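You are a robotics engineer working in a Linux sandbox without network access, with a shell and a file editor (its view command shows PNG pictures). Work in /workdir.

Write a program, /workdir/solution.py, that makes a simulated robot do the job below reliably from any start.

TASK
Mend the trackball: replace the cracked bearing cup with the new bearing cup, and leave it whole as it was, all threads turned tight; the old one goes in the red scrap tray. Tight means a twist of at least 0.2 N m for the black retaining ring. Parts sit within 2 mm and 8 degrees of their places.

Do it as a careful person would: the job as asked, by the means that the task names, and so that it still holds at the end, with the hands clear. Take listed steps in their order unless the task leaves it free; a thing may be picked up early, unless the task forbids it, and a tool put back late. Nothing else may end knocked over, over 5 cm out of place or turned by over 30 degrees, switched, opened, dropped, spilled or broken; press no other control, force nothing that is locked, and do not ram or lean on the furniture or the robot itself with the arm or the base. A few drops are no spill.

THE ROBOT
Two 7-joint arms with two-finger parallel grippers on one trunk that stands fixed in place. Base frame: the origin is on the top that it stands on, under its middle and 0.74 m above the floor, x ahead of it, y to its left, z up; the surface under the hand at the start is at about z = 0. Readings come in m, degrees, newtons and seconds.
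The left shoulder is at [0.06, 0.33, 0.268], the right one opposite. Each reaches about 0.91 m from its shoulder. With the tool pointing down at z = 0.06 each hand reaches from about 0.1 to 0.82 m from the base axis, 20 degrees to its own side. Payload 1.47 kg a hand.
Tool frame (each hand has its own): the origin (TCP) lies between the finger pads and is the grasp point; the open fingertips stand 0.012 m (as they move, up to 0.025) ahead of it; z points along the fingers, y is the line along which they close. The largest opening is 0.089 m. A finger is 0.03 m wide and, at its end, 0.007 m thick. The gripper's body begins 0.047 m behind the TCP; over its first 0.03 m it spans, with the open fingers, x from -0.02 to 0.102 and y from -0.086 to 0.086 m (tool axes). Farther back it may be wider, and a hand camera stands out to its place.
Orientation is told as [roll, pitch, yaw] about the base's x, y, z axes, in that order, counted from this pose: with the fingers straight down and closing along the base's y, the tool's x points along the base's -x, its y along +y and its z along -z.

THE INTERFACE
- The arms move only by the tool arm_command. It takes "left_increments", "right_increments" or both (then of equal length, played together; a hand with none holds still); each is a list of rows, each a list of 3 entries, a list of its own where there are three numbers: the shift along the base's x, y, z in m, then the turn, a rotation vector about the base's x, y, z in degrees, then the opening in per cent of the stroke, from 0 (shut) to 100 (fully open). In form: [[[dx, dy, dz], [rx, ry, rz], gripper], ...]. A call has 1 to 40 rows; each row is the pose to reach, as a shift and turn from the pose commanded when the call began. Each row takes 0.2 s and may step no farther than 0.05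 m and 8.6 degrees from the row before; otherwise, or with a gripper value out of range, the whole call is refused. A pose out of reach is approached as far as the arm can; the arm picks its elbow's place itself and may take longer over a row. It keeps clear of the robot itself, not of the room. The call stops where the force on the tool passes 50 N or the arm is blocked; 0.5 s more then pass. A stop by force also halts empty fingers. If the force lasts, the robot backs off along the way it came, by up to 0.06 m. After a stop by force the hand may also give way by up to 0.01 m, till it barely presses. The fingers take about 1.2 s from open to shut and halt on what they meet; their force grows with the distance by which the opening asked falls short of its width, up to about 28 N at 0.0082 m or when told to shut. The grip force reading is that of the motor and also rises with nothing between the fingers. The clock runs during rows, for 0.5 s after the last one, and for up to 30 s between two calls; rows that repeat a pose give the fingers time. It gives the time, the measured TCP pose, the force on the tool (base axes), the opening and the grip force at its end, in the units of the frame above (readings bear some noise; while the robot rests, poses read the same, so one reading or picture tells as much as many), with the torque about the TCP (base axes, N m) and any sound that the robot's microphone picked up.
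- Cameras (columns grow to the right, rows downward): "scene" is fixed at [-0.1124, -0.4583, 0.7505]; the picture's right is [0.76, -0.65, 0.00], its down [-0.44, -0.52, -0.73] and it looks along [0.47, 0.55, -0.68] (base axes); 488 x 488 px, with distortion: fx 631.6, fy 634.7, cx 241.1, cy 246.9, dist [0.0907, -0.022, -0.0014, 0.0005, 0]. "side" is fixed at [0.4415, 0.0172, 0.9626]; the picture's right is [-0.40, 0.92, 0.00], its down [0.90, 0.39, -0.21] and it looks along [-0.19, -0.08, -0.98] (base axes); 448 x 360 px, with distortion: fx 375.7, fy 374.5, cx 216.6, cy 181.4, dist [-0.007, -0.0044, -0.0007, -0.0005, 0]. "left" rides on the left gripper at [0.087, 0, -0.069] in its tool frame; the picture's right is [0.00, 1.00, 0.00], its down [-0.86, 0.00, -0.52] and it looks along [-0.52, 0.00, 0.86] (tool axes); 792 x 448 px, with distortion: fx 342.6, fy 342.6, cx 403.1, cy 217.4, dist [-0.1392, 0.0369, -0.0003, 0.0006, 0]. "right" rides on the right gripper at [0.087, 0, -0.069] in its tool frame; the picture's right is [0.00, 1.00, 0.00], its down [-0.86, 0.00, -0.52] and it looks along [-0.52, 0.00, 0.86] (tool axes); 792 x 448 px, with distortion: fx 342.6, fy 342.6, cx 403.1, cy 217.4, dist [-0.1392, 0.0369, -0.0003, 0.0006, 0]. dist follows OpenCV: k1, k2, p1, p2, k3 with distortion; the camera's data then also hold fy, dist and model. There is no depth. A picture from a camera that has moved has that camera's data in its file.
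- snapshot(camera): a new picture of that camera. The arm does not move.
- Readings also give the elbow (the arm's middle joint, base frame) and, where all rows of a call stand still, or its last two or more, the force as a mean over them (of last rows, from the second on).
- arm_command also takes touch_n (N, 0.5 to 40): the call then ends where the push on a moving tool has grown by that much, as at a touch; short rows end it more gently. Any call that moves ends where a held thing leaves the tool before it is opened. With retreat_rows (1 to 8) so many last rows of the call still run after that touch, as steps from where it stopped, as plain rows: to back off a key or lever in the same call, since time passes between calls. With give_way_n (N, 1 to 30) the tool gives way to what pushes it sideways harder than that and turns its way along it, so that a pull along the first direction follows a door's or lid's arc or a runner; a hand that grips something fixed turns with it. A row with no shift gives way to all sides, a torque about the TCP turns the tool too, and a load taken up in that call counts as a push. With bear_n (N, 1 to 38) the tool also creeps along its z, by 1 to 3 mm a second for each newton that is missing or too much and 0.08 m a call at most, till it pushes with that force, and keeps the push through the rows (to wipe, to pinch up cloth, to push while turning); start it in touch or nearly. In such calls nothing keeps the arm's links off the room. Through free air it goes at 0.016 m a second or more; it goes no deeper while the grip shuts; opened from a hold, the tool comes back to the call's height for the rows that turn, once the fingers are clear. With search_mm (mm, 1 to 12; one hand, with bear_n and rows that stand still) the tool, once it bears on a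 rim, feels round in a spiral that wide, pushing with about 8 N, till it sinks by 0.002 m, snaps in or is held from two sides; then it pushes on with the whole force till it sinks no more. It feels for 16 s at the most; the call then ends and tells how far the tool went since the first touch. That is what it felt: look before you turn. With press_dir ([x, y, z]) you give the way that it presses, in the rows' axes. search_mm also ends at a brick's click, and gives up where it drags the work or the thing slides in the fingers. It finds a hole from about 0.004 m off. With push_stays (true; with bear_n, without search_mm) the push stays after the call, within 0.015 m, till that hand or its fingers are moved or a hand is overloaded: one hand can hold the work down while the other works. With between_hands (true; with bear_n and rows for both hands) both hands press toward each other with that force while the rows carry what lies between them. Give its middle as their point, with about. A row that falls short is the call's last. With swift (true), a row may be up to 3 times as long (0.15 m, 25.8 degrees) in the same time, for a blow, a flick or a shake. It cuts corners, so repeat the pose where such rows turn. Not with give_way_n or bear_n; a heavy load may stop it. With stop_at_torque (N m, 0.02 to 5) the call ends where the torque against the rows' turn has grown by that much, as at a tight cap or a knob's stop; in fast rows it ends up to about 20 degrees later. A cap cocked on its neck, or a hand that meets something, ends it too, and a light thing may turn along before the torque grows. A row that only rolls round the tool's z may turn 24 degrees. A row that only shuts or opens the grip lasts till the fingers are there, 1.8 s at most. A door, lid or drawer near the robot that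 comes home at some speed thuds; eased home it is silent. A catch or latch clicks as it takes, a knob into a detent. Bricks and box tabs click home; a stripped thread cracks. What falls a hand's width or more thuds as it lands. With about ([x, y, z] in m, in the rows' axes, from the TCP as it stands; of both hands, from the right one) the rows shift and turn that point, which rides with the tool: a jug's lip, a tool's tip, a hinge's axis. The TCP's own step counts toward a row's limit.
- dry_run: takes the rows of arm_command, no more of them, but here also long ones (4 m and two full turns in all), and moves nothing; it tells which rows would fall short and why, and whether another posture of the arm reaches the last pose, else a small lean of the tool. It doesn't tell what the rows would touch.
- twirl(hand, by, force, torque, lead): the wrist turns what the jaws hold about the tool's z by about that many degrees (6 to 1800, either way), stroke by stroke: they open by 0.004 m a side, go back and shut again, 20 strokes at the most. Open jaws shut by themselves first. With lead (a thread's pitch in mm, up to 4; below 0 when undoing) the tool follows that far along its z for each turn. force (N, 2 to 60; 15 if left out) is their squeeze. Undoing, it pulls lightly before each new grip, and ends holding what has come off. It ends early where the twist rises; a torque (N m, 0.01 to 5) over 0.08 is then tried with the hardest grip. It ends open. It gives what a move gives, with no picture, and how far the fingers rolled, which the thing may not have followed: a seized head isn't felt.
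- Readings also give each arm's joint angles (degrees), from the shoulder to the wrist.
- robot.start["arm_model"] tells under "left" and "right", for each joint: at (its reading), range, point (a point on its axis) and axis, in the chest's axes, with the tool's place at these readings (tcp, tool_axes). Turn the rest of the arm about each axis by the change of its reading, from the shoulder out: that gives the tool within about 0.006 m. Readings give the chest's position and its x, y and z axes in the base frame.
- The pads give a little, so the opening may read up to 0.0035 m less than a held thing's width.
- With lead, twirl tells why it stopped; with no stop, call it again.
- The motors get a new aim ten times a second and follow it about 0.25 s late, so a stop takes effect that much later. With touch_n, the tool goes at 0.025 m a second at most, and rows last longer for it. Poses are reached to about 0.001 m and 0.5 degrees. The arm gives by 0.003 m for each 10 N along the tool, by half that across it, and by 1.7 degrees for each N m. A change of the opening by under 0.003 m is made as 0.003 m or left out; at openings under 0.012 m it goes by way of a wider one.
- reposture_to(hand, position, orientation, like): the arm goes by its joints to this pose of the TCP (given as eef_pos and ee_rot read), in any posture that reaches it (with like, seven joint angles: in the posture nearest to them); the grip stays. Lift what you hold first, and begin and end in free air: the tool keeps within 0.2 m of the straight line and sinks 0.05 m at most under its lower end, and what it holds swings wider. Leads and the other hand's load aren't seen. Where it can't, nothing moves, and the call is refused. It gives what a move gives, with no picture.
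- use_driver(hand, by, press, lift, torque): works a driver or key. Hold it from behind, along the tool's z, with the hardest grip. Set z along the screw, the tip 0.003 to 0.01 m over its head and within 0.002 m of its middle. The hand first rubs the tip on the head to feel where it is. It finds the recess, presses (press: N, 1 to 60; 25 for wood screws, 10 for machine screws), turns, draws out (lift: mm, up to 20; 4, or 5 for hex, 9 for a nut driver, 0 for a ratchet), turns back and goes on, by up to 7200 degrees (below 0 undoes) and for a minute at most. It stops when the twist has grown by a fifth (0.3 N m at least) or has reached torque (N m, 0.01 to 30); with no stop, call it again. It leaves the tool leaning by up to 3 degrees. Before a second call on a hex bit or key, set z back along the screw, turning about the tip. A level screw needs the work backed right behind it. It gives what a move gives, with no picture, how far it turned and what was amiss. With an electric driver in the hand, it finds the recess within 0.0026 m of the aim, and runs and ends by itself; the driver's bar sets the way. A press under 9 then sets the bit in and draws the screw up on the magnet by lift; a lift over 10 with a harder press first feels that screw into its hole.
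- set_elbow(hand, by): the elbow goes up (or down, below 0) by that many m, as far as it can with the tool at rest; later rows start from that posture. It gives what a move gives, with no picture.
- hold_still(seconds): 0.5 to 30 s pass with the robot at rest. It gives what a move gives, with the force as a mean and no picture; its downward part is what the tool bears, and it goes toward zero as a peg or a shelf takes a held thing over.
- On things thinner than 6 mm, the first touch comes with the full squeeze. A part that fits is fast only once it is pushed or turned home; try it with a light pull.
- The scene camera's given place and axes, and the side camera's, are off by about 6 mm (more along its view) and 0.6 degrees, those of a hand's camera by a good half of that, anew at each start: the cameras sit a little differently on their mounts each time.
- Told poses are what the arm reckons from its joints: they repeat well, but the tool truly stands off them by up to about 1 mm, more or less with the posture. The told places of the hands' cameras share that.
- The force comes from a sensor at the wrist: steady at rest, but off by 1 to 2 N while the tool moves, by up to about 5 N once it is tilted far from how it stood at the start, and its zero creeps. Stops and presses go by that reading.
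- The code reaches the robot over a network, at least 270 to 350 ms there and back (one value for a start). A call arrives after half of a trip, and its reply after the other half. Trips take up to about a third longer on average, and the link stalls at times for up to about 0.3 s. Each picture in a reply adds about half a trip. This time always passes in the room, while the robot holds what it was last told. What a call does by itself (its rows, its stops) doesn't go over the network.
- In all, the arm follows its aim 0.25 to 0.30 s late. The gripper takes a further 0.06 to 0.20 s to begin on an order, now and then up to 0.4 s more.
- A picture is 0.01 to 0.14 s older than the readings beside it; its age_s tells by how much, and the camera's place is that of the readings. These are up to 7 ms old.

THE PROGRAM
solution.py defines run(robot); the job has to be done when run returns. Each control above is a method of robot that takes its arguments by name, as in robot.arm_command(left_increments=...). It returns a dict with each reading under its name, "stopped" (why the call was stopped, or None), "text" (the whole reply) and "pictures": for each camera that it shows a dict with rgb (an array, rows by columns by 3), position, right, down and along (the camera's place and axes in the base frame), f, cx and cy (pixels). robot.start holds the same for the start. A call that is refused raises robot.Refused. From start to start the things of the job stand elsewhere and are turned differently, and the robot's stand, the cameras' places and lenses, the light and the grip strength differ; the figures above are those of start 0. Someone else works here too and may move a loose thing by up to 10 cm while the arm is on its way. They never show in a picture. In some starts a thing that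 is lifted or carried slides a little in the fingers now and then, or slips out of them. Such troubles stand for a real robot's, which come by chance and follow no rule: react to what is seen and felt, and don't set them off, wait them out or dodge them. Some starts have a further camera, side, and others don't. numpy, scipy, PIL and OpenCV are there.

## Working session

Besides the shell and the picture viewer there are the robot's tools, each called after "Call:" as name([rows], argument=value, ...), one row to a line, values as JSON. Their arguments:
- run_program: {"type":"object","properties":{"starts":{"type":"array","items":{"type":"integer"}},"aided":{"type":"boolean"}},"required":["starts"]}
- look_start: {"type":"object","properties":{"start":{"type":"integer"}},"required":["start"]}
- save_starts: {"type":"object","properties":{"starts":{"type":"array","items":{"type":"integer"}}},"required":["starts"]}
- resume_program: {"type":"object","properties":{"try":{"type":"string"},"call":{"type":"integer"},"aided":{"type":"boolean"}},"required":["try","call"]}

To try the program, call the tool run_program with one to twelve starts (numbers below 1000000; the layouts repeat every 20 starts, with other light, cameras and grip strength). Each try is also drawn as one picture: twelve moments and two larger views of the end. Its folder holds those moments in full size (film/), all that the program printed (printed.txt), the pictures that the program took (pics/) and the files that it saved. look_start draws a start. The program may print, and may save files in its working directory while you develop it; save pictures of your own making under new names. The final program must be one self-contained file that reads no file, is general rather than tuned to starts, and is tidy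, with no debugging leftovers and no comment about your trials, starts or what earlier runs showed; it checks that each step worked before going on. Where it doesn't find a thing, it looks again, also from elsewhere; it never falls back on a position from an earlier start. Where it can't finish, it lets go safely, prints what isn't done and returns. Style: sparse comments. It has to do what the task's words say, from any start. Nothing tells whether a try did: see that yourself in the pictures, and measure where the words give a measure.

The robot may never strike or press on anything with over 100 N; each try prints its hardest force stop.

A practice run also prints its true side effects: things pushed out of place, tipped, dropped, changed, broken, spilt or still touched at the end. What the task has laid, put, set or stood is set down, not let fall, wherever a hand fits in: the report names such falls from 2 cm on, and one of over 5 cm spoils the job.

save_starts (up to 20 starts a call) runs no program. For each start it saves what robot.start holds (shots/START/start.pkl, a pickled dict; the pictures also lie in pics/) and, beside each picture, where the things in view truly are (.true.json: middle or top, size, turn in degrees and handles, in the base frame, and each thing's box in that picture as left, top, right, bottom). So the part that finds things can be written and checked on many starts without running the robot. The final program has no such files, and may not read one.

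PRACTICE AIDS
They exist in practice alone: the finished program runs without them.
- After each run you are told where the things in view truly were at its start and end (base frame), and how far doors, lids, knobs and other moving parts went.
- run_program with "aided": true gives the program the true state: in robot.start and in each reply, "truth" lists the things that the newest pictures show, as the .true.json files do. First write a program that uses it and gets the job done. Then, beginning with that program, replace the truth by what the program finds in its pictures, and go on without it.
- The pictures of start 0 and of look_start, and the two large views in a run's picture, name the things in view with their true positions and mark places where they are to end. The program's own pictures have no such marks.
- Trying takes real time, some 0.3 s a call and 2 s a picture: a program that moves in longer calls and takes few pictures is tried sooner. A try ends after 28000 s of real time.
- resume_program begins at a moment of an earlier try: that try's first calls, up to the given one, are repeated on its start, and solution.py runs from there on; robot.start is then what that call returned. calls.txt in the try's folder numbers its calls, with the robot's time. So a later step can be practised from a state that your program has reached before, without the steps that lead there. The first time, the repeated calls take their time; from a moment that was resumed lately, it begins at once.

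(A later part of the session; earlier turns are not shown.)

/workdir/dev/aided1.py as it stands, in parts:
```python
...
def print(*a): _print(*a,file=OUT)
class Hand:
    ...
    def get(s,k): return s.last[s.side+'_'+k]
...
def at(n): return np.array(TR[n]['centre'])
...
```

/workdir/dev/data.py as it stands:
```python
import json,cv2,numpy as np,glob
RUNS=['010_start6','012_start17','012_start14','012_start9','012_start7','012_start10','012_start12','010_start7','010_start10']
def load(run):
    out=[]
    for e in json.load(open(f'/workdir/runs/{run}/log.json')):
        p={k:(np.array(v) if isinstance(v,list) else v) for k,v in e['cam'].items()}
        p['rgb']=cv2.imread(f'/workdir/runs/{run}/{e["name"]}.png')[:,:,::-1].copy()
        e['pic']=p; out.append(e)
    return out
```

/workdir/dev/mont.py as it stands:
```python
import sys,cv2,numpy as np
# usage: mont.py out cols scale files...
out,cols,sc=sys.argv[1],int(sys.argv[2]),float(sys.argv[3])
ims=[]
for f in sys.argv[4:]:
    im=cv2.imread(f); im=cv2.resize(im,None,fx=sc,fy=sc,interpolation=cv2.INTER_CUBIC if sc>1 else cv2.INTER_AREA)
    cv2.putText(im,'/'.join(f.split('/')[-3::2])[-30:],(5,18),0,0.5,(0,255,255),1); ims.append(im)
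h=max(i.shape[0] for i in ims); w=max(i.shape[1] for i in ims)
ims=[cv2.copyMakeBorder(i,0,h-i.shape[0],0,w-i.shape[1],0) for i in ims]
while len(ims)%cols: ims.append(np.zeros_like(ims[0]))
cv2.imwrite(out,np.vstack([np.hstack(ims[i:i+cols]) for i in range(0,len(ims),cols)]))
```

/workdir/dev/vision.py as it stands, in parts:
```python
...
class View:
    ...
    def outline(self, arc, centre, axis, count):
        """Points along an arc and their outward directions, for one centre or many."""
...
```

```bash
cd /workdir/dev && cat > t_col.py <<'E'
from data import *; from vision import *
import time,sys,pickle
np.set_printoptions(suppress=True,linewidth=200,precision=2)
RING,BALL,OLD,NEW,HOUSE,TRAY='black retaining ring','red ball','cracked bearing cup','new bearing cup','trackball housing','red scrap tray'
MM=pickle.load(open('mounts.pkl','rb'))
A={RING:Arc(0.024,0.009,ALL,0),BALL:Arc(0.009,0,GLOBE,0),OLD:Arc(0.0196,0.0105,ALL,0),NEW:Arc(0.0196,0.0105,ALL,0),TRAY:Arc(0.025,-0.005,ALL,0)}
for run in RUNS[:5]:
    D=load(run); m,he=MM[run]; print(run)
    for e in D:
        T=e['truth']; tag=e['tag']
        ns={'survey0':[RING,BALL,NEW,TRAY],'survey':[RING,BALL,NEW,TRAY,OLD],'ringview':[RING],'ballview':[BALL],'oldview':[OLD],'newview':[NEW],'tray':[TRAY],'oldtraydone':[OLD,TRAY]}.get(tag,[])
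        if not ns or e['name'][:3]=='k01' or e is D[-1]: continue
        v=View(e['pic'],m)
        print('  ',tag,' '.join(f"{n[:9]} {np.nanmedian(v.at(v.outline(A[n],np.array(T[n]['centre'])+he,UP,24)[0]),0)}" for n in ns if n in T), np.percentile(v.colours[...,2],[50,85,90,95]) if tag=='survey0' else '')
for s in range(20):
    st=pickle.load(open(f'../shots/{s}/start.pkl','rb'))
    print(s,*[(np.round(st[h+'_eef_pos'],2).tolist(),st[h+'_ee_rot'][2],[int(j) for j in st[h+'_joint angles']]) for h in('left','right')])
E
python3 t_col.py
```

```text
010_start6
   survey0 black ret [ 0.43  0.02 -0.06] red ball [ 0.52  0.41 -0.43] new beari [ 0.82  0.02 -0.06] red scrap [ 0.64  0.31 -0.37] [-0.06  0.08  0.09  0.09]
   ballview red ball [ 0.58  0.44 -0.44] 
   tray red scrap [ 0.67  0.28 -0.34] 
   oldview cracked b [ 0.76  0.05 -0.17] 
   oldtraydone cracked b [ 0.63  0.07 -0.2 ] red scrap [ 0.48  0.28 -0.34] 
   survey black ret [ 0.48  0.   -0.03] red ball [ 0.58  0.42 -0.42] new beari [ 0.41  0.02 -0.06] red scrap [ 0.58  0.29 -0.35] cracked b [ 0.74  0.06 -0.19] 
   newview new beari [ 0.81  0.02 -0.07] 
   newview new beari [ 0.95  0.02 -0.06] 
   ringview black ret [ 0.43  0.01 -0.04] 
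012_start17
   survey0 black ret [ 0.44  0.02 -0.05] red ball [ 0.53  0.44 -0.44] new beari [ 0.91  0.02 -0.05] red scrap [ 0.66  0.33 -0.39] [-0.06  0.09  0.09  0.09]
   ballview red ball [ 0.56  0.45 -0.45] 
   tray red scrap [ 0.65  0.26 -0.3 ] 
   oldview cracked b [ 0.77  0.06 -0.17] 
   oldtraydone cracked b [ 0.62  0.07 -0.19] red scrap [ 0.49  0.28 -0.35] 
   survey black ret [ 0.47  0.01 -0.03] red ball [ 0.57  0.41 -0.41] new beari [ 0.94  0.02 -0.05] red scrap [ 0.58  0.31 -0.36] cracked b [ 0.77  0.07 -0.18] 
   newview new beari [ 0.91  0.02 -0.06] 
   ringview black ret [ 0.43  0.01 -0.03] 
012_start14
   survey0 black ret [ 0.43 -0.01  0.01] red ball [ 0.51  0.38 -0.38] new beari [ 0.86 -0.   -0.01] red scrap [ 0.62  0.26 -0.29] [-0.01  0.14  0.14  0.15]
   ballview red ball [ 0.55  0.4  -0.39] 
   tray red scrap [ 0.67  0.22 -0.25] 
   oldview cracked b [ 0.76  0.02 -0.12] 
   oldtraydone cracked b [ 0.59  0.06 -0.17] red scrap [ 0.46  0.25 -0.29] 
   survey black ret [ 0.48 -0.02  0.03] red ball [ 0.57  0.36 -0.35] new beari [ 0.91 -0.   -0.02] red scrap [ 0.53  0.31 -0.36] cracked b [ 0.67  0.05 -0.16] 
   newview new beari [ 0.94 -0.   -0.01] 
   ringview black ret [ 0.44 -0.02  0.02] 
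012_start9
   survey0 black ret [ 0.48 -0.01  0.01] red ball [ 0.58  0.39 -0.38] new beari [ 0.94 -0.01  0.  ] red scrap [ 0.74  0.25 -0.29] [-0.    0.14  0.14  0.15]
   ballview red ball [ 0.62  0.41 -0.39] 
   tray red scrap [ 0.72  0.26 -0.29] 
   oldview cracked b [ 0.86  0.02 -0.12] 
   oldtraydone cracked b [ 0.7   0.05 -0.15] red scrap [ 0.53  0.26 -0.3 ] 
   survey black ret [ 0.5  -0.02  0.03] red ball [ 0.58  0.38 -0.36] new beari [ 0.89 -0.01  0.  ] red scrap [ 0.63  0.25 -0.29] cracked b [ 0.78  0.03 -0.13] 
   newview new beari [ 0.98 -0.   -0.01] 
   ringview black ret [ 0.47 -0.01  0.02] 
012_start7
   survey0 black ret [0.5 0.  0. ] red ball [ 0.63  0.42 -0.4 ] new beari [ 0.88  0.01 -0.02] red scrap [ 0.64  0.35 -0.41] [-0.02  0.12  0.13  0.13]
   ballview red ball [ 0.6   0.41 -0.4 ] 
   tray red scrap [ 0.73  0.24 -0.27] 
   oldview cracked b [ 0.85  0.04 -0.14] 
   oldtraydone cracked b [ 0.68  0.07 -0.18] red scrap [ 0.54  0.28 -0.32] 
   survey black ret [ 0.56 -0.    0.01] red ball [ 0.64  0.38 -0.37] new beari [ 0.85  0.01 -0.02] red scrap [ 0.68  0.29 -0.33] cracked b [ 0.86  0.05 -0.14] 
   newview new beari [ 1.02  0.   -0.  ] 
0 ([0.38, 0.09, 0.36], 0.1, [48, -15, -10, 112, -2, 83, -141]) ([0.33, -0.21, 0.36], 0.1, [61, -41, -24, 126, -15, 91, -138])
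1 ([0.46, 0.22, 0.32], 0.0, [68, -19, -45, 115, -13, 78, -152]) ([0.37, -0.14, 0.36], 0.0, [58, -24, -20, 117, -8, 85, -139])
2 ([0.44, 0.14, 0.28], 0.0, [40, -10, -12, 119, -2, 71, -151]) ([0.41, -0.21, 0.29], 0.1, [79, -32, -48, 125, -24, 78, -138])
3 ([0.45, 0.31, 0.27], 0.1, [68, -29, -54, 124, -24, 75, -155]) ([0.38, -0.08, 0.31], 0.0, [42, -13, -4, 117, -1, 75, -141])
4 ([0.35, 0.3, 0.34], 0.0, [62, -49, -35, 129, -26, 94, -144]) ([0.53, -0.04, 0.26], -0.1, [2, 17, 34, 92, -9, 73, -140])
5 ([0.32, 0.22, 0.36], 0.0, [65, -43, -26, 126, -17, 93, -135]) ([0.45, -0.1, 0.26], 0.0, [30, -4, 0, 116, 0, 68, -150])
6 ([0.34, 0.19, 0.36], 0.1, [51, -34, -18, 124, -10, 88, -142]) ([0.43, -0.17, 0.28], 0.0, [82, -24, -50, 122, -19, 74, -139])
7 ([0.38, 0.08, 0.29], 0.0, [39, -12, -1, 121, 0, 71, -141]) ([0.37, -0.28, 0.36], 0.1, [72, -47, -38, 123, -27, 96, -139])
8 ([0.38, 0.26, 0.31], 0.0, [66, -40, -39, 128, -24, 85, -142]) ([0.39, -0.06, 0.31], 0.1, [37, -11, 1, 116, 0, 75, -141])
9 ([0.42, 0.19, 0.29], 0.0, [38, -18, -15, 123, -4, 73, -154]) ([0.36, -0.16, 0.35], -0.1, [64, -29, -25, 121, -12, 85, -137])
10 ([0.46, 0.47, 0.32], 0.0, [-41, -12, 20, 113, 4, 77, 157]) ([0.52, 0.01, 0.3], 0.0, [20, 20, 20, 80, -7, 80, -139])
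11 ([0.45, 0.35, 0.27], 0.1, [46, -22, -43, 126, -16, 71, -168]) ([0.52, -0.02, 0.3], 0.0, [14, 16, 23, 85, -6, 78, -141])
12 ([0.41, 0.35, 0.27], -0.1, [-54, -36, 41, 133, 23, 76, 154]) ([0.39, -0.06, 0.29], 0.0, [35, -10, 4, 117, 0, 72, -140])
13 ([0.43, 0.17, 0.3], 0.1, [39, -15, -14, 121, -4, 73, -153]) ([0.44, -0.15, 0.28], 0.0, [83, -19, -50, 119, -15, 74, -141])
14 ([0.41, 0.34, 0.28], 0.0, [-54, -35, 42, 131, 23, 76, 156]) ([0.45, -0.09, 0.26], 0.0, [26, -3, 4, 115, 0, 68, -149])
15 ([0.35, 0.18, 0.33], 0.0, [61, -34, -25, 127, -13, 84, -137]) ([0.34, -0.19, 0.35], 0.0, [61, -35, -24, 124, -13, 88, -138])
16 ([0.37, 0.28, 0.33], 0.1, [66, -45, -37, 128, -26, 90, -142]) ([0.38, -0.11, 0.31], 0.0, [49, -18, -12, 121, -4, 77, -141])
17 ([0.38, 0.1, 0.29], 0.0, [45, -17, -8, 123, -2, 73, -142]) ([0.47, -0.37, 0.26], 0.0, [-58, -19, 47, 124, 15, 69, 161])
18 ([0.41, 0.22, 0.3], 0.0, [82, -39, -48, 126, -28, 83, -135]) ([0.45, -0.1, 0.27], 0.0, [30, -4, 0, 115, 0, 68, -149])
19 ([0.34, 0.49, 0.36], 0.1, [-51, -31, 15, 122, 8, 87, 142]) ([0.46, 0.03, 0.3], 0.0, [36, 11, 6, 91, -1, 77, -137])
```

```bash
cd /workdir && python3 dev/mont.py v/a.png 4 0.5 $(for s in $(seq 0 19); do ls shots/$s/pics/*right.png; done)
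```

```text
(no output)
```

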